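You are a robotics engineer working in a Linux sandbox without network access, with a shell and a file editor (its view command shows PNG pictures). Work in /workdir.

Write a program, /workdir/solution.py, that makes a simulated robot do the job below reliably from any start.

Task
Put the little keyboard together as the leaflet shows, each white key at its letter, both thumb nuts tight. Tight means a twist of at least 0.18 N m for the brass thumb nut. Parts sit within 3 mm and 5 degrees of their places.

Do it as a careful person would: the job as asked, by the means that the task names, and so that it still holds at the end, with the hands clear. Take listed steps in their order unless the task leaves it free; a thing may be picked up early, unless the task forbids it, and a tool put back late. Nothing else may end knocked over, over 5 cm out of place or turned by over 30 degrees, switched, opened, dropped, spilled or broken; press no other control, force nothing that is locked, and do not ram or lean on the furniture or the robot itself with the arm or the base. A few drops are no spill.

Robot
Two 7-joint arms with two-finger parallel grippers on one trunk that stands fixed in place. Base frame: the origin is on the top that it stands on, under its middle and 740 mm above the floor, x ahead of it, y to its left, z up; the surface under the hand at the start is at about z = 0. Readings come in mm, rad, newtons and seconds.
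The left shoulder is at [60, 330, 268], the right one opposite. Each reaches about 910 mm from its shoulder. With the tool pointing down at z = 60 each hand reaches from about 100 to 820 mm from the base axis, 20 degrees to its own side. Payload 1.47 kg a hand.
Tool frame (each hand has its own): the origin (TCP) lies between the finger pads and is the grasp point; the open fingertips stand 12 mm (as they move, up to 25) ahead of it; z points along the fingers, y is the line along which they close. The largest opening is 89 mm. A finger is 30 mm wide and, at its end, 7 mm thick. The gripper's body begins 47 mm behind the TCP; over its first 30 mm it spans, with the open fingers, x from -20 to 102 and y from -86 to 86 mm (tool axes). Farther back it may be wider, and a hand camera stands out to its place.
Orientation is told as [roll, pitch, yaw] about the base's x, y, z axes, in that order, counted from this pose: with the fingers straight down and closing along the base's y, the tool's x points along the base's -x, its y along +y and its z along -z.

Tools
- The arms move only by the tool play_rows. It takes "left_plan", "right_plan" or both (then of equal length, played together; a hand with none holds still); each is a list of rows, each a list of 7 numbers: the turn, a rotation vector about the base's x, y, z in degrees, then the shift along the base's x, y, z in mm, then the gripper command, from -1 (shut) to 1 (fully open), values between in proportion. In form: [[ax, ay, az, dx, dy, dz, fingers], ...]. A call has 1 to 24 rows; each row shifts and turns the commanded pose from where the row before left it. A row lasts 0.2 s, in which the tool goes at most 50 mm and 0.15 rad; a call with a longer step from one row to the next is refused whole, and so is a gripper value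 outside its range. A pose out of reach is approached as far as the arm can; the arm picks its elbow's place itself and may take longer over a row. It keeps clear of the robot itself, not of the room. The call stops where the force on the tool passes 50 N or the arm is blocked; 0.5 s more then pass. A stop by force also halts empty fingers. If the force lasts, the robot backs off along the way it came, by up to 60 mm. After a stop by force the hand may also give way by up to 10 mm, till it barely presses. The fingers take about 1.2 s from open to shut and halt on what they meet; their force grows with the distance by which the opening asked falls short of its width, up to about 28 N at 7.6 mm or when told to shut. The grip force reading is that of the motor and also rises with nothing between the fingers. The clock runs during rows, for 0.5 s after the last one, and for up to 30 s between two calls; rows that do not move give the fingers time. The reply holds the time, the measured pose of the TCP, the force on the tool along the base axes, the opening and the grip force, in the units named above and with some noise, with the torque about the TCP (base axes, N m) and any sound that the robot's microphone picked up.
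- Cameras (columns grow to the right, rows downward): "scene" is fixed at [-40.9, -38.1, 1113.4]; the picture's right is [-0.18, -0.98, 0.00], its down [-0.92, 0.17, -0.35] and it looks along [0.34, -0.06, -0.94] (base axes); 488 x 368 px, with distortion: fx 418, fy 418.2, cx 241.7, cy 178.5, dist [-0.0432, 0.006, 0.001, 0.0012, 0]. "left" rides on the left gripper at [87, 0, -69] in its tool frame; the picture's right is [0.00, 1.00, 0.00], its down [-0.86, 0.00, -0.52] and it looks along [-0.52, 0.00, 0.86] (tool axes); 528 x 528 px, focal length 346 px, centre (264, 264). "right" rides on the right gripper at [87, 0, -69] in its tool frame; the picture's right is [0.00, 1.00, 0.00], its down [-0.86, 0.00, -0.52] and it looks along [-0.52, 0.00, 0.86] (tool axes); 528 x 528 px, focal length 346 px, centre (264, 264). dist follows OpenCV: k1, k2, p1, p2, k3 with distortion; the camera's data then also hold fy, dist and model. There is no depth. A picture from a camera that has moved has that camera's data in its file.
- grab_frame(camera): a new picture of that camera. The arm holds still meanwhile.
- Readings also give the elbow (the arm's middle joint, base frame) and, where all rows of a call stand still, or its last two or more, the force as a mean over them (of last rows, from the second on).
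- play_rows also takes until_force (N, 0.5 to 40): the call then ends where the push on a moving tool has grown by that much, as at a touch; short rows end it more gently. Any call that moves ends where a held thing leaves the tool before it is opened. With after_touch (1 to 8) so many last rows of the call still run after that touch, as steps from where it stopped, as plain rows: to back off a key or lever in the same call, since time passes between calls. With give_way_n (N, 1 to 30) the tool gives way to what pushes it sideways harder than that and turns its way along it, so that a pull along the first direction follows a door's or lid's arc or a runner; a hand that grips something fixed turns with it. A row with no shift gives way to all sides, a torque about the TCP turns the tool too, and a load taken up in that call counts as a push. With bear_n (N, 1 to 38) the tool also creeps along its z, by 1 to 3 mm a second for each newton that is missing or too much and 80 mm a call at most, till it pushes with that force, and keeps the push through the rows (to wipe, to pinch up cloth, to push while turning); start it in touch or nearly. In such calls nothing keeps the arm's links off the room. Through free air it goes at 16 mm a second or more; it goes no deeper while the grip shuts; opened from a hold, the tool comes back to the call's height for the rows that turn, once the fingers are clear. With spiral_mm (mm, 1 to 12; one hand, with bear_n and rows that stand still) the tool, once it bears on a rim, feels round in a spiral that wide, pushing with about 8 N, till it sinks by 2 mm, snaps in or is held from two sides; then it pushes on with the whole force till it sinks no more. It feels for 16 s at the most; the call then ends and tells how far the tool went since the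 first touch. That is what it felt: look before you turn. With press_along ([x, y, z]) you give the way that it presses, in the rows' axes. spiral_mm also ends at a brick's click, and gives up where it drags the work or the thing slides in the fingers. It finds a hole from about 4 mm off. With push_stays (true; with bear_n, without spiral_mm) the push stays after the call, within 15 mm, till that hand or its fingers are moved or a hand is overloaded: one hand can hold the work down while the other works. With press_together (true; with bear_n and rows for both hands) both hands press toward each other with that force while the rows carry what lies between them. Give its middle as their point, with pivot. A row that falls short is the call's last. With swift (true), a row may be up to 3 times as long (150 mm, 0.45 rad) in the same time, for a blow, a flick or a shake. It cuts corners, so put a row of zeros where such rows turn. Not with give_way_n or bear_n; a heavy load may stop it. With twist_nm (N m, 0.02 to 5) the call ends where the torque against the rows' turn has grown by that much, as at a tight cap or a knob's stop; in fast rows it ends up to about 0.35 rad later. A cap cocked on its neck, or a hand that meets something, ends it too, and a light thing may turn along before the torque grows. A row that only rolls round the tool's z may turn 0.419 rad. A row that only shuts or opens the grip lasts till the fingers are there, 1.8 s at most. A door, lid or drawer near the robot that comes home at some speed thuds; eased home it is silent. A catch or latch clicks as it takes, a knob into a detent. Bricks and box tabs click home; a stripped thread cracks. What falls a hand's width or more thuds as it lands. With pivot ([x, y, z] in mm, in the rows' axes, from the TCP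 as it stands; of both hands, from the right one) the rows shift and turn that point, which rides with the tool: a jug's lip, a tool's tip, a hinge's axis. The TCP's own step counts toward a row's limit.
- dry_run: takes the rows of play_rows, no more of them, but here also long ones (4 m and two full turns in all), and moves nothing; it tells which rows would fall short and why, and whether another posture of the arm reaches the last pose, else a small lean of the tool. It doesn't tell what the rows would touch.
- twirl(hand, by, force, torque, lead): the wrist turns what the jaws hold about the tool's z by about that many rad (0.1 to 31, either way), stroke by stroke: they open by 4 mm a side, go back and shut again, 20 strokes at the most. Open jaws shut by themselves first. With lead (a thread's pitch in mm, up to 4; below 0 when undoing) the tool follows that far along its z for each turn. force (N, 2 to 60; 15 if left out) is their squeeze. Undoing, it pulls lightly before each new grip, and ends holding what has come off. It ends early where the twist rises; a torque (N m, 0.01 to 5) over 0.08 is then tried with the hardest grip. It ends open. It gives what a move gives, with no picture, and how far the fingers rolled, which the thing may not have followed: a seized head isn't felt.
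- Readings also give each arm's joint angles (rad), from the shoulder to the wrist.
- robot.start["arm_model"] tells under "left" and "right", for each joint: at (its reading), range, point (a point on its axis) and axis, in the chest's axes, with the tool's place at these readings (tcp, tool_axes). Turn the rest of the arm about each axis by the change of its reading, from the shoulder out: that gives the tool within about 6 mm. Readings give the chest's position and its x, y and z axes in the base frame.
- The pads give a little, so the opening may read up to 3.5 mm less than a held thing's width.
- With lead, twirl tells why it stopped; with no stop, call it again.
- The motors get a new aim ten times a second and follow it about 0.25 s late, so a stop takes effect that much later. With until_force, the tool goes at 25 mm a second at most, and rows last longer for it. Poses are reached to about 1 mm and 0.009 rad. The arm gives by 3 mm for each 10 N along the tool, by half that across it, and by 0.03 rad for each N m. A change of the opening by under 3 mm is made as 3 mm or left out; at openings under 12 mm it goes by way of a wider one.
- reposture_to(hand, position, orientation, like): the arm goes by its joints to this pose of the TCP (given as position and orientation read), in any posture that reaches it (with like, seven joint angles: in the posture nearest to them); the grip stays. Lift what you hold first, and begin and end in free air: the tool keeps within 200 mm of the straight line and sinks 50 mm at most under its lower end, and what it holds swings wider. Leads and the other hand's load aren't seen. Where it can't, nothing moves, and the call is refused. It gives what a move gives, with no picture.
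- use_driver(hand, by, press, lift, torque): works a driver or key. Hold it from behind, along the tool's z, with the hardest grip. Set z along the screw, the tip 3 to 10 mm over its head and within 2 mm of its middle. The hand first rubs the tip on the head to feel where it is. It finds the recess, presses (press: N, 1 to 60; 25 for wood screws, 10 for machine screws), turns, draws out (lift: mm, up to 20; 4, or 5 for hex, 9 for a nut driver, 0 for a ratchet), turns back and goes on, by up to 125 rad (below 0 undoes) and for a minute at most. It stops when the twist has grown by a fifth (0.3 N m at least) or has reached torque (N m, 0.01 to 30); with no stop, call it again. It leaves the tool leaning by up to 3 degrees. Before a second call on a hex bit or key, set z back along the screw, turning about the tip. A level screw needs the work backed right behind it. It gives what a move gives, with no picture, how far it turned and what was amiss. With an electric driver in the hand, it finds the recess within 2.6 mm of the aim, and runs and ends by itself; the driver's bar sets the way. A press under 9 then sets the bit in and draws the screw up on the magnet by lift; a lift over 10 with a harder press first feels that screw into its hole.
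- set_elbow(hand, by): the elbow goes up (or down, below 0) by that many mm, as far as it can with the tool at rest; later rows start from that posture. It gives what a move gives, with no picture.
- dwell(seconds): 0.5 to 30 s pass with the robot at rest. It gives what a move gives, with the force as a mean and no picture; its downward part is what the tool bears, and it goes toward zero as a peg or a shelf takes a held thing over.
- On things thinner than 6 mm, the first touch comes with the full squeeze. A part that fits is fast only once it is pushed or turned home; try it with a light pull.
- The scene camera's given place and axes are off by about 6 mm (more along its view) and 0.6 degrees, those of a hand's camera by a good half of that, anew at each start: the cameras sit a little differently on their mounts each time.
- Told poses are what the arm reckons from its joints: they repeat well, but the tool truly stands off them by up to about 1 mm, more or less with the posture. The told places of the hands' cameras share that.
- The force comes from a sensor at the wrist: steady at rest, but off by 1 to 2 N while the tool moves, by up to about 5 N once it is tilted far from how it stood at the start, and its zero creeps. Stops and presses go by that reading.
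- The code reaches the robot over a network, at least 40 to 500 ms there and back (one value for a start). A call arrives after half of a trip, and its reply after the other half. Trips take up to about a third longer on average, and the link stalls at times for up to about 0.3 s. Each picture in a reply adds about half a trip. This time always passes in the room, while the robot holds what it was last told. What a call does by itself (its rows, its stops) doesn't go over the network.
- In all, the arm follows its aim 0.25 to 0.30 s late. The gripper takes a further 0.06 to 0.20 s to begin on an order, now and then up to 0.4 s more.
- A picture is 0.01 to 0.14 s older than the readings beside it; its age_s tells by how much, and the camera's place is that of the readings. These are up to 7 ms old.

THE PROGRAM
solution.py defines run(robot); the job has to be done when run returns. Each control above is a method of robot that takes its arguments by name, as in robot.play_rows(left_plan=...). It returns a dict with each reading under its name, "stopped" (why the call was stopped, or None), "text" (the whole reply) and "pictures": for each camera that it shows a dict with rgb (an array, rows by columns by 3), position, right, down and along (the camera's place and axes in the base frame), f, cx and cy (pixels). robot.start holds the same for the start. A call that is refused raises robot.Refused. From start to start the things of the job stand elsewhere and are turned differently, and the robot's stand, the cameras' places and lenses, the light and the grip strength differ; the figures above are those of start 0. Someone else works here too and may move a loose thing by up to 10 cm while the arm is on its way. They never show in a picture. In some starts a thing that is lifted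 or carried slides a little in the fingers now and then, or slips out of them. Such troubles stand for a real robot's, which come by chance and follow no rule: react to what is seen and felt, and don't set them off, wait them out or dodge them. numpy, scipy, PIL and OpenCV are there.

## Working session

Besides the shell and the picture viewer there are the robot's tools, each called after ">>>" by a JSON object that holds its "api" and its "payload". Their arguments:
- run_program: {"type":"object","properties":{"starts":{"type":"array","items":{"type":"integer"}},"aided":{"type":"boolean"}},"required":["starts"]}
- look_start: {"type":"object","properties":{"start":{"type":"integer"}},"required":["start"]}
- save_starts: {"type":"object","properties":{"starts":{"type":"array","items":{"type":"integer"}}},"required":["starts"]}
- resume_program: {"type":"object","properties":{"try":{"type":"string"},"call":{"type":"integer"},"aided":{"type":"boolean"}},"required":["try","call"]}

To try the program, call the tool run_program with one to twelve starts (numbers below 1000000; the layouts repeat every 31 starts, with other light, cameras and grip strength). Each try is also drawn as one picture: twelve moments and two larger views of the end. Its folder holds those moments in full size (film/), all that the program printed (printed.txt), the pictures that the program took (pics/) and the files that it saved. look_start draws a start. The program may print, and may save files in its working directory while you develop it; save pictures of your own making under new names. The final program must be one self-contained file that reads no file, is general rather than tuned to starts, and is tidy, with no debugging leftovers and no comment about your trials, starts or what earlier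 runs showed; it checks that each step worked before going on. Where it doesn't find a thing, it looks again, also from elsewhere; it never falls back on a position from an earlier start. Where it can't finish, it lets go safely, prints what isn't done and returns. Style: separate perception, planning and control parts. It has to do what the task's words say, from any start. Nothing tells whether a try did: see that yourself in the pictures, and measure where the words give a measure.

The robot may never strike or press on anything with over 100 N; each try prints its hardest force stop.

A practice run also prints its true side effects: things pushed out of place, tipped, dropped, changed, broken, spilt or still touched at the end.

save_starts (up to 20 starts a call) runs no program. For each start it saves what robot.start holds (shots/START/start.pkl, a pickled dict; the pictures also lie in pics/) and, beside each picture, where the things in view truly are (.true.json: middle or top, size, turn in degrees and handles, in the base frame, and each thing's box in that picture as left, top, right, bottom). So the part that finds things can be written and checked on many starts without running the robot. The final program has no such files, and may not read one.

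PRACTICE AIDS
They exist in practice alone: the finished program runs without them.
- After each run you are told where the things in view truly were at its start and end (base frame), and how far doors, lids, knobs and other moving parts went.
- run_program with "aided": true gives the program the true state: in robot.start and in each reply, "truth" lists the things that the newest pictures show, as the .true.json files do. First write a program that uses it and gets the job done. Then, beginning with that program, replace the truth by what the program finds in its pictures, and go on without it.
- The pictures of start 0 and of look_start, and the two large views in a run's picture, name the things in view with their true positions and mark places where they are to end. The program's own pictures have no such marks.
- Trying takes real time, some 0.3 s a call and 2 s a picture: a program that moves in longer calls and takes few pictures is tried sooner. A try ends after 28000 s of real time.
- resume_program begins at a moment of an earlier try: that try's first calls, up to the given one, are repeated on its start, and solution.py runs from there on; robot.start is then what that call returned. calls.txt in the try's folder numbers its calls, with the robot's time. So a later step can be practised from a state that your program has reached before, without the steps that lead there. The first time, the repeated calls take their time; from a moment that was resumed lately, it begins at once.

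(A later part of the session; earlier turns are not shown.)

```bash
cd /workdir && cat src/30_*.py
```

```text
# =============================================================================
# Perception
# =============================================================================

# For each paint: the middle and spread of log(red / green) and log(blue / green), and its brightness.
PAINTS = {
    "white": ((0.0, 0.0), (0.11, 0.12), (85, 300)),
    "grey": ((0.0, 0.03), (0.11, 0.12), (55, 300)),
    "black": ((0.07, 0.0), (0.16, 0.2), (-20, 70)),
    "red": ((0.75, -0.12), (0.45, 0.28), (15, 300)),
    "orange": ((0.68, -1.0), (0.35, 0.6), (40, 300)),
    "brass": ((0.16, -0.85), (0.24, 0.52), (50, 300)),
    "mat": ((-0.24, -0.14), (0.17, 0.16), (20, 200)),
}
IVORY = np.array([1.04, 1.0, 0.93], np.float32)
GLINT = 0.4  # how much a bright colourless spot counts as shiny black


class Camera:
    """What is learnt about one hand camera: how it sits on its mount, and how it shows colours."""

    def __init__(self):
        self.mount = np.eye(4)
        self.gains = np.ones(3, np.float32)
        self.letter_hues = self.letter_saturations = None


class View:
    """One picture of a hand camera."""

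    def __init__(self, picture, camera, tool, opening):
        self.camera, self.tool, self.opening = camera, tool, opening
        self.image = np.asarray(picture["rgb"], np.float32)
        self.focal = picture["f"]
        self.centre = np.array([picture["cx"], picture["cy"]]) - 0.5
        u, _, vt = np.linalg.svd(np.c_[picture["right"], picture["down"], picture["along"]])
        self.told = pose(picture["position"], u @ vt)
        self.size = np.array(self.image.shape[1::-1])
        self.refresh()

    def refresh(self):
        """Takes over what is now known of the camera."""
        self.pose = self.told @ self.camera.mount
        self.eye = self.pose[:3, 3]
        self.paints = {}
        hand = self.silhouette(finger_solids(round(self.opening)), self.tool)
        hand[-30:] = 1
        self.clear = 1 - cv2.dilate(hand, np.ones((5, 5), np.uint8))

    def balanced(self):
        return cv2.GaussianBlur(self.image, (0, 0), 0.8) * self.camera.gains

    def paint(self, name):
        """How much each pixel looks like a paint, or like the sticker of a letter."""
        if name not in self.paints:
            colours = self.balanced()
            if name in WHITE_LANES:
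                hue, saturation, value = cv2.split(cv2.cvtColor(colours, cv2.COLOR_RGB2HSV))
                index = list(WHITE_LANES).index(name)
                off = np.abs(wrap(np.radians(hue[..., None] - self.camera.letter_hues)))
                likeness = ((off.argmin(2) == index) & (off[..., index] < 0.4) & (value > 80)
                            & (saturation > 0.6 * self.camera.letter_saturations[index]))
            else:
                middle, spread, (darkest, brightest) = PAINTS[name]
                chroma = np.log((colours[..., ::2] + 8) / (colours[..., 1:2] + 8))
                chroma[self.image.min(2) > 235] = 0
                light = colours.mean(2)
                likeness = (np.clip(np.minimum(light - darkest, brightest - light) / 20 + 0.5, 0, 1)
                            / (1 + (((chroma - middle) / spread) ** 2).sum(2) ** 3))
            if name == "black":
                likeness = np.maximum(likeness, GLINT * self.paint("grey"))
            self.paints[name] = likeness.astype(np.float32)
        return self.paints[name]

    def scale(self, point):
        """Pixels for each mm at a point."""
        return self.focal / max(np.linalg.norm(point - self.eye), 60)

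    def local(self, points):
        return (points - self.eye) @ self.pose[:3, :3]

    def project(self, points):
        local = self.local(points)
        return self.centre + self.focal * local[..., :2] / np.maximum(local[..., 2:], 1)

    def silhouette(self, solids, where):
        mask = np.zeros(self.image.shape[:2], np.uint8)
        for solid in solids:
            corners = np.clip(self.project(apply(where, solid.corners)), -4000, 4000)
            cv2.fillConvexPoly(mask, cv2.convexHull(np.round(corners).astype(np.int32)), 1)
        return mask

    def shows(self, points, obstacles=()):
        """Which points lie in the picture, hidden by neither fingers nor obstacles."""
        pixels = np.round(self.project(points)).astype(int)
        seen = ((pixels > 3) & (pixels < self.size - 4)).all(-1)
        seen[seen] = self.clear[pixels[seen][:, 1], pixels[seen][:, 0]] > 0
        for body, where in obstacles:
            if seen.any():
                back = inverse(where)
                starts = apply(back, points[seen])
                seen[seen] = body.leaves(starts, apply(back, self.eye) - starts) == 0
        return seen

    def sample(self, image, points):
        pixels = self.project(points).astype(np.float32)
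        values = cv2.remap(image, pixels if pixels.ndim == 3 else pixels[None], None, cv2.INTER_LINEAR)
        return values if pixels.ndim == 3 else values[0]


class Outline:
    """The edge points of a shape that one view should show."""

    def __init__(self, view, shape, where, obstacles=()):
        self.view = view
        sight = apply(inverse(where), view.eye) - shape.points
        facing = np.einsum("nkj,nj->nk", shape.normals, sight) > 0
        rim = facing[:, 0] != facing[:, 1]
        index = np.flatnonzero(rim | (facing.all(1) & shape.sharp))
        self.local, self.tangents = shape.points[index], shape.tangents[index]
        self.place(where)
        spans = view.project(apply(where, self.local[:, None] + shape.spans[index])) - self.pixels[:, None]
        keep = rim[index] | (np.abs(np.einsum("nkj,nj->nk", spans, self.normals)).min(1) > 3)
        self.expected = keep.sum()
        keep[keep] = view.shows(self.points[keep], [(shape, where), *obstacles])
        self.local, self.tangents = self.local[keep], self.tangents[keep]
        self.weights = np.where((rim | shape.marked)[index][keep], 1, 0.4)
        self.place(where)

    def __len__(self):
        return len(self.local)

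    def place(self, where):
        self.points = apply(where, self.local)
        self.pixels = self.view.project(self.points)
        self.along = unit(self.view.project(apply(where, self.local + self.tangents)) - self.pixels)
        self.normals = self.along[:, ::-1] * (1, -1)

    def profiles(self, image, offsets):
        grid = self.pixels[:, None] + offsets[:, None] * self.normals[:, None]
        return sum(cv2.remap(image, (grid + k * self.along[:, None]).astype(np.float32), None,
                             cv2.INTER_CUBIC, borderMode=cv2.BORDER_REPLICATE)
                   for k in (-1.5, -0.5, 0.5, 1.5)) / 4

    def find_edges(self, reach):
        """For each point, the offset in pixels of the likeliest edge and its contrast."""
        offsets = np.arange(-reach - 1.5, reach + 1.6, 0.5)
        profile = self.profiles(self.view.image, offsets)
        slope = np.linalg.norm(profile[:, 2:] - profile[:, :-2], axis=2)
        before, here, after = slope[:, :-2], slope[:, 1:-1], slope[:, 2:]
        contrast = here / (np.abs(profile[:, 2:-2].mean(2)) + 25)
        peak = (here >= before) & (here > after) & (contrast > 0.05)
        merit = peak * np.sqrt(contrast) * np.exp(-(offsets[2:-2] / reach) ** 2)
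        place = offsets[2:-2] + 0.25 * (before - after) / np.minimum(before - 2 * here + after, -1e-6)
        best = np.arange(len(self)), merit.argmax(1)
        return place[best] * peak[best], contrast[best] * peak[best]

    def gradients(self):
        """How far each point moves across its edge, in pixels, for 1 mm along the base axes."""
        local = self.view.local(self.points)
        depth = -(self.normals * local[:, :2]).sum(1) / local[:, 2]
        return (np.c_[self.normals, depth] * self.view.focal / local[:, 2:]) @ self.view.pose[:3, :3].T


def robust_step(jacobian, offsets, weights, scale, stiffness, pull):
    """The step that explains most offsets, drawn towards pull by a stiffness matrix."""
    step = np.zeros(jacobian.shape[1])
    for widen in (3, 2, 1.5, 1, 1, 1):
        w = weights / (1 + ((offsets - jacobian @ step) / (scale * widen)) ** 2)
        step = np.linalg.solve(jacobian.T @ (jacobian * w[:, None]) + stiffness,
                               jacobian.T @ (w * offsets) + stiffness @ pull)
    return step


def fit(shape, where, views, obstacles, slack, reaches, axes=np.eye(3)):
    """Moves a shape onto the edges in the views, looking for them within shrinking reaches (mm).

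    slack tells how far it may well shift along and turn about the given axes.
    """
    frame = np.kron(np.eye(2), axes)
    stiffness = frame @ np.diag(3 / np.array(slack) ** 2) @ frame.T
    start = centred = where @ pose(shape.middle)
    for reach in reaches:
        rows, offsets, weights, spans = [], [], [], []
        for view in views:
            outline = Outline(view, shape, where, obstacles)
            if len(outline) < 10:
                continue
            spans.append(max(2.0, reach * view.scale(outline.points.mean(0))))
            offset, contrast = outline.find_edges(spans[-1])
            g = outline.gradients()
            rows.append(np.c_[g, np.cross(outline.points - centred[:3, 3], g)])
            offsets.append(offset)
            weights.append(np.minimum(contrast / 0.2, 1) * outline.weights)
        if not rows:
            break
        centred = nudged(centred, robust_step(np.vstack(rows), np.concatenate(offsets), np.concatenate(weights),
                                              np.mean(spans) / 4, stiffness, difference(start, centred)))
        where = centred @ pose(-shape.middle)
    return where


def support(shape, where, views, obstacles):
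    """The share of the shape's visible edges that the views bear out."""
    found, sought = 0.0, 5.0
    for view in views:
        outline = Outline(view, shape, where, obstacles)
        if len(outline):
            tolerance = 0.6 + 0.3 * view.scale(outline.points.mean(0))
            offset, contrast = outline.find_edges(2 * tolerance)
            found += outline.weights @ (np.minimum(contrast / 0.11, 1) ** 2 / (1 + (offset / tolerance) ** 4))
            sought += outline.weights.sum()
    return found / sought


def learn_colours(camera, views, chassis):
    """Takes the colour cast from the chassis' ivory guide posts, and the letters' hues from its label."""
    def colours(points):
        points = apply(chassis, points)
        return np.vstack([v.sample(v.image, points)[v.shows(points, [(CHASSIS, chassis)])] for v in views])

    white = colours([(head_x(letter) + x, -54.2, 31.5) for letter in WHITE_LANES for x in (-2, 0, 2)])
    white = white[white.max(1) <= max(235, np.percentile(white.max(1), 25))]
    camera.gains = np.median(white[:, 1:2] / white, 0) * IVORY
    labels = [np.median(colours([(head_x(letter) + x, y, 15) for x in (-7.5, 7.5) for y in range(-88, -76, 2)]), 0)
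              for letter in WHITE_LANES]
    labels = cv2.cvtColor(np.array([labels]) * camera.gains, cv2.COLOR_RGB2HSV)[0]
    camera.letter_hues, camera.letter_saturations, _ = labels.T
    for view in views:
        view.refresh()


def calibrate(camera, views, chassis, obstacles=()):
    """Finds how the camera sits on its mount from views of the chassis; gives the chassis' pose."""
    stiffness = np.diag(1 / np.array([20, 20, 0.02, 1e-4, 1e-4, 0.2, 2, 2, 2, 0.005, 0.005, 0.005]) ** 2)
    for reach in (16, 12, 8, 6, 4, 3, 2, 2):
        rows, offsets, weights = [], [], []
        for view in views:
            if reach > 8 and view.eye[2] < 250:
                continue
            outline = Outline(view, CHASSIS, chassis, obstacles)
            if len(outline) < 100:
                continue
            offset, contrast = outline.find_edges(max(2, min(reach, reach * 200 / view.eye[2])))
            g, axes = outline.gradients(), view.pose[:3, :3]
            rows.append(np.c_[g, np.cross(outline.points - chassis[:3, 3], g),
                              -g @ axes, -np.cross(outline.points - view.eye, g) @ axes])
            offsets.append(offset)
            weights.append(np.minimum(contrast / 0.25, 1))
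        level = shift(*chassis[:2, 3], BOARD_TOP) @ turn(Z * heading(chassis[:3, 0]))
        pull = np.r_[difference(level, chassis), difference(np.eye(4), camera.mount)]
        step = robust_step(np.vstack(rows), np.concatenate(offsets), np.concatenate(weights),
                           reach / 5, stiffness, pull)
        chassis = nudged(chassis, step[:6])
        camera.mount = camera.mount @ nudged(np.eye(4), step[6:])
        for view in views:
            view.refresh()
    return chassis, float(np.median(np.abs(np.concatenate(offsets)[np.concatenate(weights) > 0.5])))


class Plan:
    """A grid over a stretch of the bench, to look at it from straight above."""

    def __init__(self, low, high, cell):
        self.low, self.cell = np.array(low, float), cell
        self.points = np.stack(np.meshgrid(np.arange(low[0], high[0], cell),
                                           np.arange(low[1], high[1], cell), [0.0]), -1)[:, :, 0]

    def layers(self, views, images, height):
        """Each image laid on the grid at a height, and where its view shows that."""
        points = self.points + np.asarray(height)[..., None] * Z
        return (np.array([view.sample(image, points) for view, image in zip(views, images)]),
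                np.array([view.shows(points) for view in views]))

    def mosaic(self, views, images, height):
        values, seen = self.layers(views, images, height)
        return ((values * seen).sum(0) / np.maximum(seen.sum(0), 1)).astype(np.float32)

    def read(self, image, points):
        cells = ((points[:, :2] - self.low) / self.cell).astype(np.float32)
        return cv2.remap(image, cells[None], None, cv2.INTER_LINEAR)[0]

    def match(self, image, pattern, radius, headings):
        """The best response at each cell to a pattern(x, y) of weights, and its heading."""
        ticks = self.cell * np.arange(-(radius // self.cell), radius // self.cell + 1)
        x, y = np.meshgrid(ticks, ticks)
        responses = np.array([
            cv2.filter2D(image, -1, pattern(c * x + s * y, c * y - s * x).astype(np.float32),
                         borderType=cv2.BORDER_CONSTANT)
            for c, s in zip(np.cos(headings), np.sin(headings))])
        return responses.max(0), headings[responses.argmax(0)]


def redness(view):
    red, green, _ = cv2.split(view.balanced())
    return (red - green) / (red + green + 20)


def find_chassis(views):
    """The chassis' rough pose, from its red felt rails and the green circuit board between them."""
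    def rails(x, y):
        inside = (x > KEYS_FROM - 12) & (x < KEYS_TO + 20) & (y > -74) & (y < 90)
        keys = (x > KEYS_FROM) & (x < KEYS_TO)
        stripes = sum(sign * ((y > a) & (y < b))
                      for sign, a, b in ((1, 56, 78), (-1, -2, 48), (1, -22, -8), (1, -70, -42)))
        weights = (keys * stripes - (keys * stripes)[inside].mean()) * inside
        return weights / np.abs(weights).sum()

    plan = Plan((100, -750), (750, 750), 3)
    image = plan.mosaic(views, [redness(v) for v in views], BOARD_TOP + 18)
    response, headings = plan.match(image, rails, 180, np.radians(np.arange(0, 360, 3)))
    best = np.unravel_index(response.argmax(), response.shape)
    if response[best] < 0.12:
        return None
    return shift(*plan.points[best][:2], BOARD_TOP) @ turn(Z * headings[best])


def find_board(views):
    """The pose of the board, from its green mat."""
    def mat(x, y):
        beyond = np.maximum(np.abs(x) - BOARD_SIZE[0] / 2, np.abs(y) - BOARD_SIZE[1] / 2) + 3
        return np.where(beyond < 0, 1.0, -1.0 * (beyond < 20))

    plan = Plan((100, -900), (750, 900), 3)
    image = plan.mosaic(views, [v.paint("mat") for v in views], BOARD_TOP)
    response, headings = plan.match(image, mat, 520, np.radians(np.arange(-10, 10.5, 1)))
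    best = np.unravel_index(response.argmax(), response.shape)
    return pose(plan.points[best]) @ turn(Z * headings[best])


def patch_pattern(length, width):
    """Weights that answer to a patch of a size with little of its paint around it."""
    def pattern(x, y):
        if length == width:
            beyond = np.hypot(x, y) - width / 2
        else:
            beyond = np.maximum(np.abs(x) - length / 2, np.abs(y) - width / 2)
        inside, around = np.clip(0.5 - beyond / 2, 0, 1), np.clip(3 - np.abs(beyond - 7) / 2, 0, 1)
        return inside / inside.sum() - 0.9 * around / around.sum()
    return pattern


def paint_share(part, where, views, obstacles):
    """How well the colours in the views agree with a part at a pose, from 0 to 1."""
    points = apply(where, part.core)
    shown = [(view, view.shows(points, obstacles)) for view in views]
    share = max([view.sample(view.paint(part.paint), points[seen]).mean()
                 for view, seen in shown if seen.sum() > 8], default=0.0)
    if part.letter is None:
        return share
    centre = np.array([head_offset(part.letter), STICKER_Y, WHITE_HEIGHT])
    ring = apply(where, circle(centre, STICKER_RADIUS - 2))
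    facing = [view for view in views if unit(view.eye - ring[0]) @ where[:3, 2] > 0.35]
    if not facing:
        ring = circle(apply(where, centre - Z * WHITE_HEIGHT / 2) + Z * WHITE_HEIGHT / 2, STICKER_RADIUS - 3)
    looks = [view for view in facing or views if view.shows(ring, obstacles).all()]
    votes = {letter: np.mean([view.sample(view.paint(letter), ring).mean() for view in looks] or [0])
             for letter in WHITE_LANES}
    letter = max(votes, key=votes.get)
    if votes[letter] > 0.25:
        return share * (letter == part.letter and bool(facing))
    return share * (not facing or not looks)


class Bench:
    """What is known of where the things are."""

    LEVEL_SLACK = (20, 20, 0.2, 0.005, 0.005, 0.5)
    LOOSE_SLACK = (20, 20, 4, 0.15, 0.15, 0.5)
    BELIEVABLE = 0.55

    def __init__(self):
        self.parts = kit()
        self.board = self.chassis = None
        self.assembly = CHASSIS

    def things(self, but=None):
        """The assembly and the loose parts, as (shape, pose) pairs."""
        return [(self.assembly, self.chassis)] + [(p.shape, p.pose) for p in self.parts
                                                   if p.pose is not None and p is not but]

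    def things_near(self, point, but=None):
        return [(shape, where) for shape, where in self.things(but)
                if shape.distance(apply(inverse(where), [point]))[0] < 110]

    def obstacles(self, but=None):
        return self.things(but) + [(SURROUNDINGS, self.board), (STAND, np.eye(4))]

    def set_seated(self, part, where):
        """Counts a part to the assembly, at a pose in the chassis' frame, or with None no longer."""
        part.seated, part.pose = where, None
        self.assembly = joined([(CHASSIS, np.eye(4))] + [(p.shape, p.seated) for p in self.parts
                                                         if p.seated is not None], 4.0)

    def board_margin(self, points):
        """How far points lie within the board's edge."""
        return (np.array(BOARD_SIZE) / 2 - np.abs(apply(inverse(self.board), points)[..., :2])).min(-1)

    def settled(self, part, where, tipping=0.4):
        """The pose let down onto the bench, the board or the assembly; a long part may tip lengthwise."""
        points, middle = apply(where, part.shape.points), apply(where, part.shape.middle)
        feet = apply(inverse(self.chassis), points * (1, 1, 0))
        ground = np.maximum(BOARD_TOP * (self.board_margin(points) > 3),
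                            100 * self.assembly.leaves(feet, np.zeros_like(feet) + 100 * Z))
        along = unit(where[:3, np.argmax(part.shape.high - part.shape.low)] * (1, 1, 0))
        slopes = np.linspace(-tipping, tipping, 81) if part.axis is None else np.zeros(1)
        lifts = (ground - points[:, 2] - np.outer(slopes, (points - middle) @ along)).max(1)
        tipped = turn(np.cross(along, Z) * slopes[lifts.argmin()])
        return pose(middle + Z * lifts.min()) @ tipped @ pose(-middle) @ where

    def patches(self, part, views, plan, count):
        """The likeliest unclaimed patches of the part's paint, as poses on the bench."""
        on_chassis = (np.abs(apply(inverse(self.chassis), plan.points)[..., :2]) < CHASSIS.high[:2]).all(-1)
        ground = BOARD_TOP * (self.board_margin(plan.points) > 0) + 22.0 * on_chassis
        height = cv2.GaussianBlur(ground, (0, 0), 10 / plan.cell) + 0.6 * np.ptp(part.shape.corners[:, 2])
        claimed = self.things(part)[1:] + [(p.shape, self.chassis @ p.seated)
                                           for p in self.parts if p.seated is not None]
        free = [1 - cv2.dilate(sum((v.silhouette(shape.solids, where) for shape, where in claimed), 0 * v.clear),
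                               np.ones((3, 3), np.uint8)).clip(0, 1) for v in views]
        image = plan.mosaic(views, [v.paint(part.paint) * f for v, f in zip(views, free)], height)
        headings = np.radians(np.arange(0, 180, 3) if part.axis is None else [0])
        matches = [plan.match(image, patch_pattern(*size), size[0] / 2 + 16, headings) for size in part.footprints]
        response, bearing = np.take_along_axis(np.array(matches), np.argmax(matches, 0)[None, :1], 0)[0]
        response[on_chassis] = 0
        if part.letter:
            sticker = plan.mosaic(views, [v.paint(part.letter) * f for v, f in zip(views, free)], height + 7)
            sticker = cv2.dilate(cv2.GaussianBlur(sticker, (0, 0), 4 / plan.cell), np.ones((5, 5), np.uint8))
        found = []
        while len(found) < 12 and response.max() > 0.15:
            best = np.unravel_index(response.argmax(), response.shape)
            patch, merit = pose(plan.points[best]) @ turn(Z * bearing[best]), response[best]
            if part.letter:
                ends = apply(patch, np.outer((-1, 1), X) * (STICKER_Y - part.shape.middle[1]))
                merit *= 1 + 3 * plan.read(sticker, ends).max()
            found.append((merit, patch))
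            local = np.abs(apply(inverse(patch), plan.points))
            response[(local[..., 0] < 0.7 * part.footprints[0][0]) & (local[..., 1] < part.footprints[0][1])] = 0
        return [patch for _, patch in sorted(found, key=lambda f: -f[0])[:count]]

    def tested(self, part, guess, views, level_reaches, free_reaches):
        """A guess fitted to the views: how believable it is, and the pose."""
        near = self.things_near(apply(guess, part.shape.middle), part)
        where = fit(part.shape, guess, views, near, self.LEVEL_SLACK, level_reaches)
        where = fit(part.shape, where, views, near, self.LOOSE_SLACK, free_reaches)
        if part.axis is not None and abs(where[2, :3] @ part.axis) < 0.99:
            up, spoke = where[2, :3], np.roll(part.axis, 2)
            where = where @ turn(part.axis * np.arctan2(np.cross(spoke, up) @ part.axis, spoke @ up))
        obstacles = self.obstacles(part)
        sunk = np.any([shape.distance(apply(inverse(place) @ where, part.core)) < 0 for shape, place in obstacles], 0)
        afloat = max(0, gap([(part.shape, where)], obstacles) - 5)
        return (support(part.shape, where, views, near) * min(1, paint_share(part, where, views, near) / 0.5)
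                - sunk.mean() - 0.03 * afloat), where

    def search(self, part, views, plan, guesses=()):
        """Looks for a part at some guessed poses and within a plan; tells whether it was found."""
        trials = [self.tested(part, guess, views, (4,), (4, 3, 2, 1)) for guess in guesses]
        for patch in self.patches(part, views, plan, 3):
            seeing = [v for v in views if v.shows(circle(patch[:3, 3] + 20 * Z, 20)).mean() > 0.7]
            seeing = sorted(seeing, key=lambda v: np.linalg.norm(v.eye - patch[:3, 3]))[:3]
            rests = [self.settled(part, patch @ rest @ pose(-part.shape.middle), tipping) for rest in part.rests
                     for tipping in ((0.4, 0) if abs(self.board_margin(patch[:3, 3])) < 20 else (0.4,))]
            rough = sorted((self.tested(part, r, seeing, (9, 6, 4), (4, 2)) for r in rests), key=lambda t: -t[0])
            for _, where in rough[:3]:
                trials += [self.tested(part, pose(patch[:3, 0] * slide) @ where, seeing, (), (4, 3, 2, 1))
                           for slide in (0, -6, 6)]
            if max(belief for belief, _ in trials) > 0.75:
                break
        belief, where = max(trials, key=lambda t: t[0], default=(0, None))
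        part.belief = belief  #DEV
        note("search", part.name, belief, where, part)  #DEV
        part.pose = where if belief > self.BELIEVABLE else None
        if belief > (0.3 if part.last_seen is None else self.BELIEVABLE):
            part.last_seen = where
        return part.pose is not None

    def whole_plan(self):
        x, y = self.board[:2, 3]
        return Plan((20, y - 680), (x + 360, y + 680), 2)

    def locate(self, part, views):
        """Looks for a part around where it was last seen, and checks on the others in view."""
        x, y, _ = apply(part.last_seen, part.shape.middle)
        plan, gone = Plan((x - 260, y - 260), (x + 260, y + 260), 2), []
        for other in self.parts:
            if other is not part and other.pose is not None and all(
                    v.shows(apply(other.pose, other.core)).mean() > 0.8 for v in views):
                belief, where = self.tested(other, other.pose, views, (3,), (3, 2, 1))
                other.pose = where if belief > self.BELIEVABLE else None
                gone += [other] * (other.pose is None)
        found = self.search(part, views, plan, [part.last_seen])
        for other in gone:
            self.search(other, views, plan)
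        return found

    def still_there(self, part, earlier, view):
        """Refines a part's pose with a new view; tells whether that view bears it out."""
        near = self.things_near(apply(part.pose, part.shape.middle), part)
        _, where = self.tested(part, part.pose, earlier + [view], (), (2, 1, 1))
        closest = fit(part.shape, where, [view], near, (0.3, 0.3, 0.3, 0.005, 0.005, 0.005), (1, 1))
        note("still", part.name, support(part.shape, closest, [view], near), where, part)  #DEV
        if support(part.shape, closest, [view], near) < 0.45:
            return False
        part.pose = part.last_seen = where
        return True

    def track_chassis(self, views, obstacles=(), reaches=(3, 2, 1, 0.5)):
        """Refines the chassis' pose; tells whether the views show it there."""
        where = fit(self.assembly, self.chassis, views, obstacles, (10, 10, 0.1, 1e-4, 1e-4, 0.1), reaches)
        note("chassis", "", support(self.assembly, where, views, obstacles), where)  #DEV
        if support(self.assembly, where, views, obstacles) < 0.5:
            return False
        self.chassis = where
        return True

    def sits(self, part, views):
        """The part's pose in the chassis' frame if the views show it in its seat, else None."""
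        others = [(CHASSIS, self.chassis)] + [(p.shape, self.chassis @ p.seated)
                                              for p in self.parts if p.seated is not None and p is not part]
        where = fit(part.shape, self.chassis @ part.seat, views, others, (1, 1, 1, 0.02, 0.02, 0.02), (2, 1.5, 1))
        local = inverse(self.chassis) @ where
        distance, angle = part.misfit(local)
        note("sits", part.name, support(part.shape, where, views, others), where, part, difference(local, part.seat))  #DEV
        return local if distance < 2.5 and angle < 0.07 and support(part.shape, where, views, others) > 0.45 else None


def find_in_hand(part, expected, view):
    """A held part's pose in the tool frame; between the pads it can only slide and swivel."""
    slack = (8, 0.1, 2, 0.002, 0.002 if part.axis is X and abs(expected[1, 0]) > 0.9 else 0.1, 0.004)
    pads = shift(z=fingertip(view.opening) - 5)

    def tested(slide, sink, swivel):
        guess = view.tool @ shift(slide, 0, sink) @ pads @ turn(Y * swivel) @ inverse(pads) @ expected
        where = fit(part.shape, guess, [view], (), slack, (2.5, 1.5, 1, 0.5), view.tool[:3, :3])
        return support(part.shape, where, [view], ()) - 0.01 * any((slide, sink, swivel)), where

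    trials = [tested(slide, 0, 0) for slide in (0, -4, 4, -8, 8)] + [tested(0, 4, 0), tested(0, 0, 0.1), tested(0, 0, -0.1)]
    if max(belief for belief, _ in trials) < 0.8:
        trials += [tested(*way) for way in itertools.product(range(-12, 13, 4), (0, 4), (-0.35, -0.2, -0.08, 0.08, 0.2))]
    belief, where = max(trials, key=lambda t: t[0])
    note("inhand", part.name, belief, where, part, difference(inverse(view.tool) @ where, expected))  #DEV
    return inverse(view.tool) @ where if belief > 0.4 else None
```

```bash
cd /workdir && cat src/40_*.py src/50_*.py src/60_*.py
```

```text
# =============================================================================
# Planning
# =============================================================================

JOINT_RESERVE = np.array([0.15, 0.15, 0.15, 0.04, 0.15, 0.15, 0.2])
FINGERS_DOWN = pose(axes=np.diag([1.0, -1.0, -1.0]))


def upright_tool(position, camera_heading):
    """The tool pointing down, with its camera standing out towards a heading."""
    return pose(position) @ turn(Z * camera_heading) @ FINGERS_DOWN


class Kinematics:
    """One arm's chain, solved with the elbow up in the plane of the shoulder."""

    def __init__(self, start, name):
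        model, chest = start["arm_model"][name], np.array(start["chest position"], float)
        self.rest = np.array(model["at"])
        self.low, self.high = np.array(model["range"]).T
        self.points = np.array(model["point"]) + chest
        self.axes = unit(model["axis"])
        self.tool = pose(np.array(model["tcp"]) + chest, np.array(model["tool_axes"]).T)
        self.shoulder = self.points[0]
        self.side = np.sign(self.shoulder[1])
        self.spin_sign = -np.sign(self.axes[6] @ self.tool[:3, 2])

    def forward(self, joints):
        """The tool's pose and the Jacobian."""
        chain, points, axes = np.eye(4), [], []
        for point, axis, angle in zip(self.points, self.axes, joints - self.rest):
            points.append(apply(chain, point))
            axes.append(chain[:3, :3] @ axis)
            link = turn(axis * angle)
            link[:3, 3] = point - link[:3, :3] @ point
            chain = chain @ link
        tool = chain @ self.tool
        return tool, np.c_[np.cross(axes, tool[:3, 3] - points), axes].T

    def polar(self, tool):
        """The pose as bearing, radius and height about the shoulder, two leans and a spin."""
        offset = tool[:3, 3] - self.shoulder
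        local = turn(-Z * heading(offset)) @ pose(axes=tool[:3, :3])
        lean = unit(np.cross(-Z, local[:3, 2])) * angle_between(-Z, local[:3, 2])
        spin = heading((turn(-lean) @ local)[:3, 0])
        return np.array([heading(offset), np.hypot(*offset[:2]), tool[2, 3], lean[0], lean[1], spin])

    def from_polar(self, polar):
        bearing, radius, height, lean_x, lean_y, spin = polar
        return (shift(*self.shoulder[:2]) @ turn(Z * bearing) @ shift(radius, 0, height)
                @ turn((lean_x, lean_y, 0)) @ turn(Z * spin) @ FINGERS_DOWN)

    def solve(self, tool):
        """The joint angles for a pose, or None where it is out of reach."""
        polar = self.polar(tool)
        if not (abs(polar[0]) < 2.0 and 90 < polar[1] < 800):
            return None
        joints = np.array([polar[0] * self.axes[0, 2], 0, 0, 2.0, 0, 1.1, polar[5] * self.spin_sign])
        free = [0, 1, 3, 4, 5, 6]
        scale = np.array([1, 1, 1, 300, 300, 300.0])
        for _ in range(40):
            reached, jacobian = self.forward(joints)
            error = difference(tool, reached) * scale
            if np.abs(error).max() < 0.2:
                joints[[4, 6]] = wrap(joints[[4, 6]])
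                return joints if self.margin(joints) > 0 else None
            j = jacobian[:, free] * scale[:, None]
            step = np.linalg.solve(j.T @ j + 100 * np.eye(6), j.T @ error)
            joints[free] += step / max(1, np.abs(step).max() / 0.4)
        return None

    def margin(self, joints):
        """How far the joints stay from their ends, and elbow and wrist from being straight."""
        room = np.minimum(joints - self.low, self.high - joints) - JOINT_RESERVE
        return min(room.min(), joints[3] - 0.75, joints[5] - 0.3)

    def reaches(self, *tools):
        return all(self.solve(tool) is not None for tool in tools)


CLEAR_HEIGHT = 100.0  # hand and load stay above this on their way
APPROACH = 32.0
MEETING_PLACE = np.array([400.0, 0.0, 190.0])


def lean(tool):
    return angle_between(tool[:3, 2], -Z)


def backed_off(tool, distance):
    return tool @ shift(z=-distance)


def hand_at(tool, narrow, wide):
    return [(hand_shape(int(narrow), round(wide)), tool)]


class Hold:
    """A part in a hand: the grip, and the part's pose in the tool frame."""

    def __init__(self, part, grip, symmetry):
        self.part, self.grip, self.width = part, grip, grip.width
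        self.pose = inverse(symmetry @ grip.tool)
        self.release = self.width + 5.5


def lowest_point(tool, hold):
    low = apply(tool, hand_shape(10, 89).corners)[:, 2].min()
    return min(low, apply(tool @ hold.pose, hold.part.shape.corners)[:, 2].min()) if hold else low


def lifted(tool, hold=None):
    """The pose raised until hand and load are clear of all that lies on the bench."""
    return shift(z=max(0, CLEAR_HEIGHT - lowest_point(tool, hold))) @ tool


def overview_pose(x, y, height=420.0):
    """The tool's pose that has the camera look straight down from a place."""
    return shift(x, y, height) @ turn(-Y * CAMERA_SLANT) @ FINGERS_DOWN @ pose(-CAMERA_PLACE)


class Planner:
    """Chooses hands, grips, places and ways. An arm is given by its Kinematics."""

    def __init__(self, bench, arms):
        self.bench, self.arms = bench, arms

    def other(self, arm):
        return next(a for a in self.arms if a is not arm)

    def room(self, placed, but=None):
        return gap(placed, self.bench.obstacles(but))

    def parking(self, arm):
        board_y = 0 if self.bench.board is None else self.bench.board[1, 3]
        return arm.from_polar([arm.side * np.clip(0.6 + arm.side * board_y / 400, 0, 1.1), 260, 280, 0, 0, 0])

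    def way(self, arm, joints, target, hold, depth=2):
        """The poses by which an arm that moves by its joints gets to a target without dipping or brushing."""
        end = arm.solve(target)
        if end is None or depth == 0 or self.bench.board is None:
            return [target]
        tools = [arm.forward(joints + share * (end - joints))[0] for share in np.linspace(0, 1, 9)]
        moved = [thing for tool in tools[1:-1]
                 for thing in hand_at(tool, 10, 89) + ([(hold.part.shape, tool @ hold.pose)] if hold else [])]
        brushes = gap(moved, self.bench.obstacles()[-2:]) < 15
        if not brushes and min(lowest_point(tool, hold) for tool in tools) > CLEAR_HEIGHT - 12:
            return [target]
        middle = (arm.polar(tools[0]) + arm.polar(target)) / 2
        middle[1:3] = (np.clip(middle[1], 330, 450), middle[2] + 60) if brushes else (middle[1], middle[2] + 10)
        via = lifted(arm.from_polar(middle), hold)
        if arm.solve(via) is None:
            return [target]
        return self.way(arm, joints, via, hold, depth - 1) + self.way(arm, arm.solve(via), target, hold, depth - 1)

    def viewpoints(self, arm, point, height=165.0):
        """Two poses from which an arm's camera sees a point from near by and from either side."""
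        bearing, radius = arm.polar(pose(point))[:2]
        poses = []
        for side in (-1, 1):
            for nearer in range(0, 200, 20):
                reach = np.clip(radius, 215, 650) - nearer
                tool = arm.from_polar([bearing + side * 60 / reach, reach, height, 0, 0, -side * 60 / reach])
                if arm.solve(tool) is not None and self.room(hand_at(tool, 89, 89)) > 20:
                    poses.append(tool)
                    break
        return poses

    def seating(self, arm, hold):
        """The seat for a held part in the chassis' frame, and how far above it the fingers must let go."""
        if not hold.grip.seats:
            return None
        seats = [hold.part.seat @ symmetry for symmetry in hold.part.symmetries]
        options = [(seat, self.bench.chassis @ seat @ inverse(hold.pose)) for seat in seats]
        options = [(seat, tool) for seat, tool in options if lean(tool) < 0.22]
        for seat, tool in sorted(options, key=lambda o: lean(o[1]) + 0.02 * abs(arm.polar(o[1])[5])):
            if arm.reaches(tool, lifted(tool, hold)):
                for drop in range(11):
                    if self.room(hand_at(shift(z=drop) @ tool, hold.width, hold.release), hold.part) > 0.7:
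                        return seat, drop
        return None

    def grasp_opening(self, part, tool, width):
        """The widest opening with which the fingers fit around a part, and the room that they then have."""
        rooms = [(self.room(hand_at(tool, width, width + extra), part), width + extra) for extra in (18, 13, 8, 5)]
        room, opening = max(rooms, key=lambda r: min(r[0], (r[1] - width) / 2, 4))
        return opening, room

    def pick(self, part, where, busy=None, direct=False):
        """The best arm, hold and opening to take a part that lies at a pose, or None."""
        options = []
        for symmetry, grip in itertools.product(part.symmetries, part.grips):
            tool = where @ symmetry @ grip.tool
            if lean(tool) < 1.0 and (grip.seats or not direct):
                for arm in self.arms:
                    _, radius, _, _, _, spin = arm.polar(tool)
                    cost = (grip.cost + lean(tool) + 0.05 * (arm is not busy) + 0.03 * abs(spin)
                            + max(0, radius - 600) / 300 + (0 if grip.seats else 2 if grip.along[2] < 0 else 4))
                    options.append((cost, arm, Hold(part, grip, symmetry), tool))
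        best, least = None, np.inf
        for cost, arm, hold, tool in sorted(options, key=lambda o: o[0]):
            if cost >= least:
                break
            if not arm.reaches(tool, backed_off(tool, APPROACH), lifted(backed_off(tool, APPROACH)), lifted(tool, hold)):
                continue
            opening, room = self.grasp_opening(part, tool, hold.width)
            if room < -1 or gap(hand_at(tool, opening, opening), [(part.shape, where)]) < 1:
                continue
            cost += 0.1 * max(0, 3 - room) ** 2.5 + 0.02 * (hold.width + 18 - opening)
            if hold.grip.seats:
                seating = self.seating(arm, hold)
                cost += 0.05 * seating[1] if seating else np.inf if direct else 2
            elif hold.grip.along[2] >= 0 and cost < least and not self.handover(arm, hold):
                continue
            if cost < least:
                best, least = (arm, hold, opening), cost
        return best

    def resting_place(self, arm, hold):
        """The tool's pose that sets a held part upright on a free spot of the board, handy for seating it."""
        part, bench = hold.part, self.bench
        plan = Plan(bench.board[:2, 3] - (240, 520), bench.board[:2, 3] + (240, 520), 4)
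        free = bench.board_margin(plan.points) > -8
        for shape, where in bench.obstacles(part):
            points = apply(inverse(where), plan.points[free] + Z * (BOARD_TOP + 7))
            free[free] = shape.distance(points) > 5
        space = cv2.distanceTransform(free.astype(np.uint8), cv2.DIST_L2, 3) * plan.cell
        usual = Hold(part, min(part.grips, key=lambda g: g.cost), np.eye(4))
        takers = [a for a in self.arms if self.seating(a, usual)] or self.arms
        options = []
        for spot in plan.points[::5, ::5][space[::5, ::5] > 20]:
            strain = {a: max(0, abs(np.hypot(*(spot - a.shoulder)[:2]) - 450) - 130) / 100 for a in self.arms}
            for way in turns(Z, 8):
                where = (pose(spot + Z * BOARD_TOP, bench.chassis[:3, :3]) @ way
                         @ shift(*-part.shape.middle[:2], -part.shape.low[2]))
                room = plan.read(space, apply(where, part.core)).min()
                if room > 16:
                    options.append((strain[arm] + min(strain[a] for a in takers) + 0.1 * abs(heading(way[:3, 0]))
                                    - min(room, 40) / 40 + np.linalg.norm(spot - bench.chassis[:3, 3]) / 2000, where))
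        makeshifts = []
        for _, where in sorted(options, key=lambda o: o[0])[:400]:
            tools = [where @ symmetry @ inverse(hold.pose) for symmetry in part.symmetries]
            tool = min(tools, key=lambda t: lean(t) + 0.02 * abs(arm.polar(t)[5]))
            if arm.reaches(tool, lifted(tool, hold)) and self.room(hand_at(tool, hold.width, hold.width + 13), part) > 1:
                if self.pick(part, where, direct=True):
                    return tool
                makeshifts.append(tool)
                if len(makeshifts) > 40:
                    break
        return makeshifts[0] if makeshifts else None

    def handover(self, giver, hold):
        """How the other hand takes a part from nearer its top: both tools' poses and the new hold."""
        part, taker, options = hold.part, self.other(giver), []
        for symmetry, grip in itertools.product(part.symmetries, part.grips):
            relative = hold.pose @ symmetry @ grip.tool
            apart = angle_between(Z, relative[:3, 2])
            if 1.3 < apart < 2.1 and grip.along[2] < hold.grip.along[2]:
                options.append((grip.cost + abs(apart - 1.6) + 0.2 * abs(relative[0, 2] * relative[1, 2]),
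                                relative, Hold(part, grip, symmetry)))
        giving = hand_at(np.eye(4), hold.width, hold.width + 13)
        for _, relative, taken in sorted(options, key=lambda o: o[0]):
            if gap(giving, hand_at(relative, taken.width, taken.width + 18)) < 5:
                continue
            up, across = -unit(Z + relative[:3, 2]), unit(Z - relative[:3, 2]) * taker.side
            for yaw in (0, 0.4, -0.4, 0.8, -0.8):
                tool = (pose(MEETING_PLACE) @ turn(Z * yaw) @ pose(axes=[np.cross(across, up), across, up])
                        @ shift(z=-fingertip(hold.width)))
                if (giver.reaches(tool, backed_off(tool, 50))
                        and taker.reaches(tool @ relative, backed_off(tool @ relative, 50))):
                    return tool, tool @ relative, taken
        return None


# =============================================================================
# Control
# =============================================================================

MAX_ROWS = 24
ROW_TURN = 0.14
TOUCH_FORCE = 5.0


class Setback(Exception):
    """A step did not work; the job looks again and starts it anew."""


class Link:
    """The connection to the robot; it keeps the newest readings."""

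    def __init__(self, robot):
        self.robot = robot
        self.readings = robot.start

    def call(self, control, **arguments):
        try:
            self.readings = getattr(self.robot, control)(**arguments)
        except self.robot.Refused as refusal:
            raise Setback(f"{control} was refused: {refusal}") from refusal
        return self.readings


class Arm:
    """Moves one arm and keeps track of the pose that it was last told to take, and of what it holds."""

    def __init__(self, link, name):
        self.link, self.name = link, name
        self.kinematics = Kinematics(link.robot.start, name)
        self.camera = Camera()
        self.hold = None
        self.asked_opening = self.opening
        self.aim, self.aim_weight = self.tool, 1

    def reading(self, what):
        return np.array(self.link.readings[f"{self.name}_{what}"], float)

    @property
    def tool(self):
        axes = Rotation.from_euler("xyz", self.reading("orientation")).as_matrix() @ np.diag([-1, 1, -1.0])
        return pose(self.reading("position"), axes)

    @property
    def opening(self):
        return float(self.reading("opening"))

    @property
    def joints(self):
        return self.reading("joint angles")

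    @property
    def load(self):
        """What it holds, as a list of (shape, pose) pairs."""
        return [(self.hold.part.shape, self.tool @ self.hold.pose)] if self.hold else []

    def look(self):
        picture = self.link.robot.grab_frame(camera=self.name)["pictures"][self.name]
        return View(picture, self.camera, self.tool, self.opening)

    def play(self, steps, **options):
        """Plays steps of shift and turn; gives the reason if they were stopped."""
        fingers = float(np.clip(2 * self.asked_opening / FULL_OPENING - 1, -1, 1))
        for first in range(0, len(steps), MAX_ROWS):
            batch = steps[first:first + MAX_ROWS]
            rows = [[*np.degrees(s[3:]).tolist(), *s[:3].tolist(), fingers] for s in batch]
            stopped = self.link.call("play_rows", **{f"{self.name}_plan": rows}, **options)["stopped"]
            if stopped:
                self.aim, self.aim_weight = self.tool, 0
                return stopped
            for step in batch:
                self.aim = nudged(self.aim, step)
        self.settle_aim()
        return None

    def settle_aim(self):
        """Averages the readings in free air, which scatter about the commanded pose."""
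        if np.linalg.norm(self.reading("contact_force")) > 4 + 4 * lean(self.aim):
            return
        error = difference(self.tool, self.aim)
        if np.abs(error[:3]).max() > 2 or np.abs(error[3:]).max() > 0.02:
            self.aim_weight = 0
        self.aim_weight = min(self.aim_weight + 1, 8)
        self.aim = nudged(self.aim, error / self.aim_weight)

    def steps_to(self, target, stride):
        step = difference(target, self.aim)
        count = int(max(np.linalg.norm(step[:3]) / stride, np.linalg.norm(step[3:]) / ROW_TURN)) + 1
        return [step / count] * count

    def check(self, stopped=None):
        if self.hold and self.opening < self.hold.width - 4.5:
            raise Setback("it left the fingers")
        if stopped:
            raise Setback(f"the arm stopped: {stopped}")

    def move(self, target, stride=25.0):
        """Goes straight to a pose near by."""
        self.check(self.play(self.steps_to(target, stride)))

    def feel(self, target, stride=4.0, force=TOUCH_FORCE):
        """Goes straight towards a pose until it touches something; gives the distance that is left."""
        self.play(self.steps_to(target, stride), until_force=force)
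        self.check()
        return float(np.linalg.norm(difference(target, self.tool)[:3]))

    def reposture(self, target):
        """Goes to a pose by the joints, into the elbow-up posture."""
        joints = self.kinematics.solve(target)
        if joints is None:
            raise Setback("the place is out of reach")
        orientation = Rotation.from_matrix(target[:3, :3] @ np.diag([-1, 1, -1.0])).as_euler("xyz")
        reply = self.link.call("reposture_to", hand=self.name, position=target[:3, 3].tolist(),
                               orientation=orientation.tolist(), like=joints.tolist())
        self.aim, self.aim_weight = self.tool, 1
        self.check(reply["stopped"])

    def set_opening(self, opening):
        self.asked_opening = opening
        if abs(self.opening - opening) > 2:
            self.play([np.zeros(6)] * 2)

    def grasp(self, hold):
        """Shuts the fingers; tells whether what they met is as wide as the part."""
        wide = self.asked_opening
        self.set_opening(0)
        note("grasp", hold.part.name, self.opening, self.tool)  #DEV
        if -3.5 < self.opening - hold.width < 2.5:
            self.hold = hold
        else:
            self.set_opening(wide)
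        return self.hold is not None

    def release(self, opening):
        self.hold = None
        self.set_opening(opening)

    def screw(self, torque, lead):
        """Turns what is between the fingers on; tells whether the twist rose to the torque."""
        self.hold, stopped = None, None
        for _ in range(5):
            stopped = self.link.call("twirl", hand=self.name, by=31, force=15, torque=torque, lead=lead)["stopped"]
            note("twirl", stopped, self.opening, self.tool)  #DEV
            if stopped:
                break
        self.aim, self.aim_weight, self.asked_opening = self.tool, 1, self.opening
        return "torque" in (stopped or "")
```

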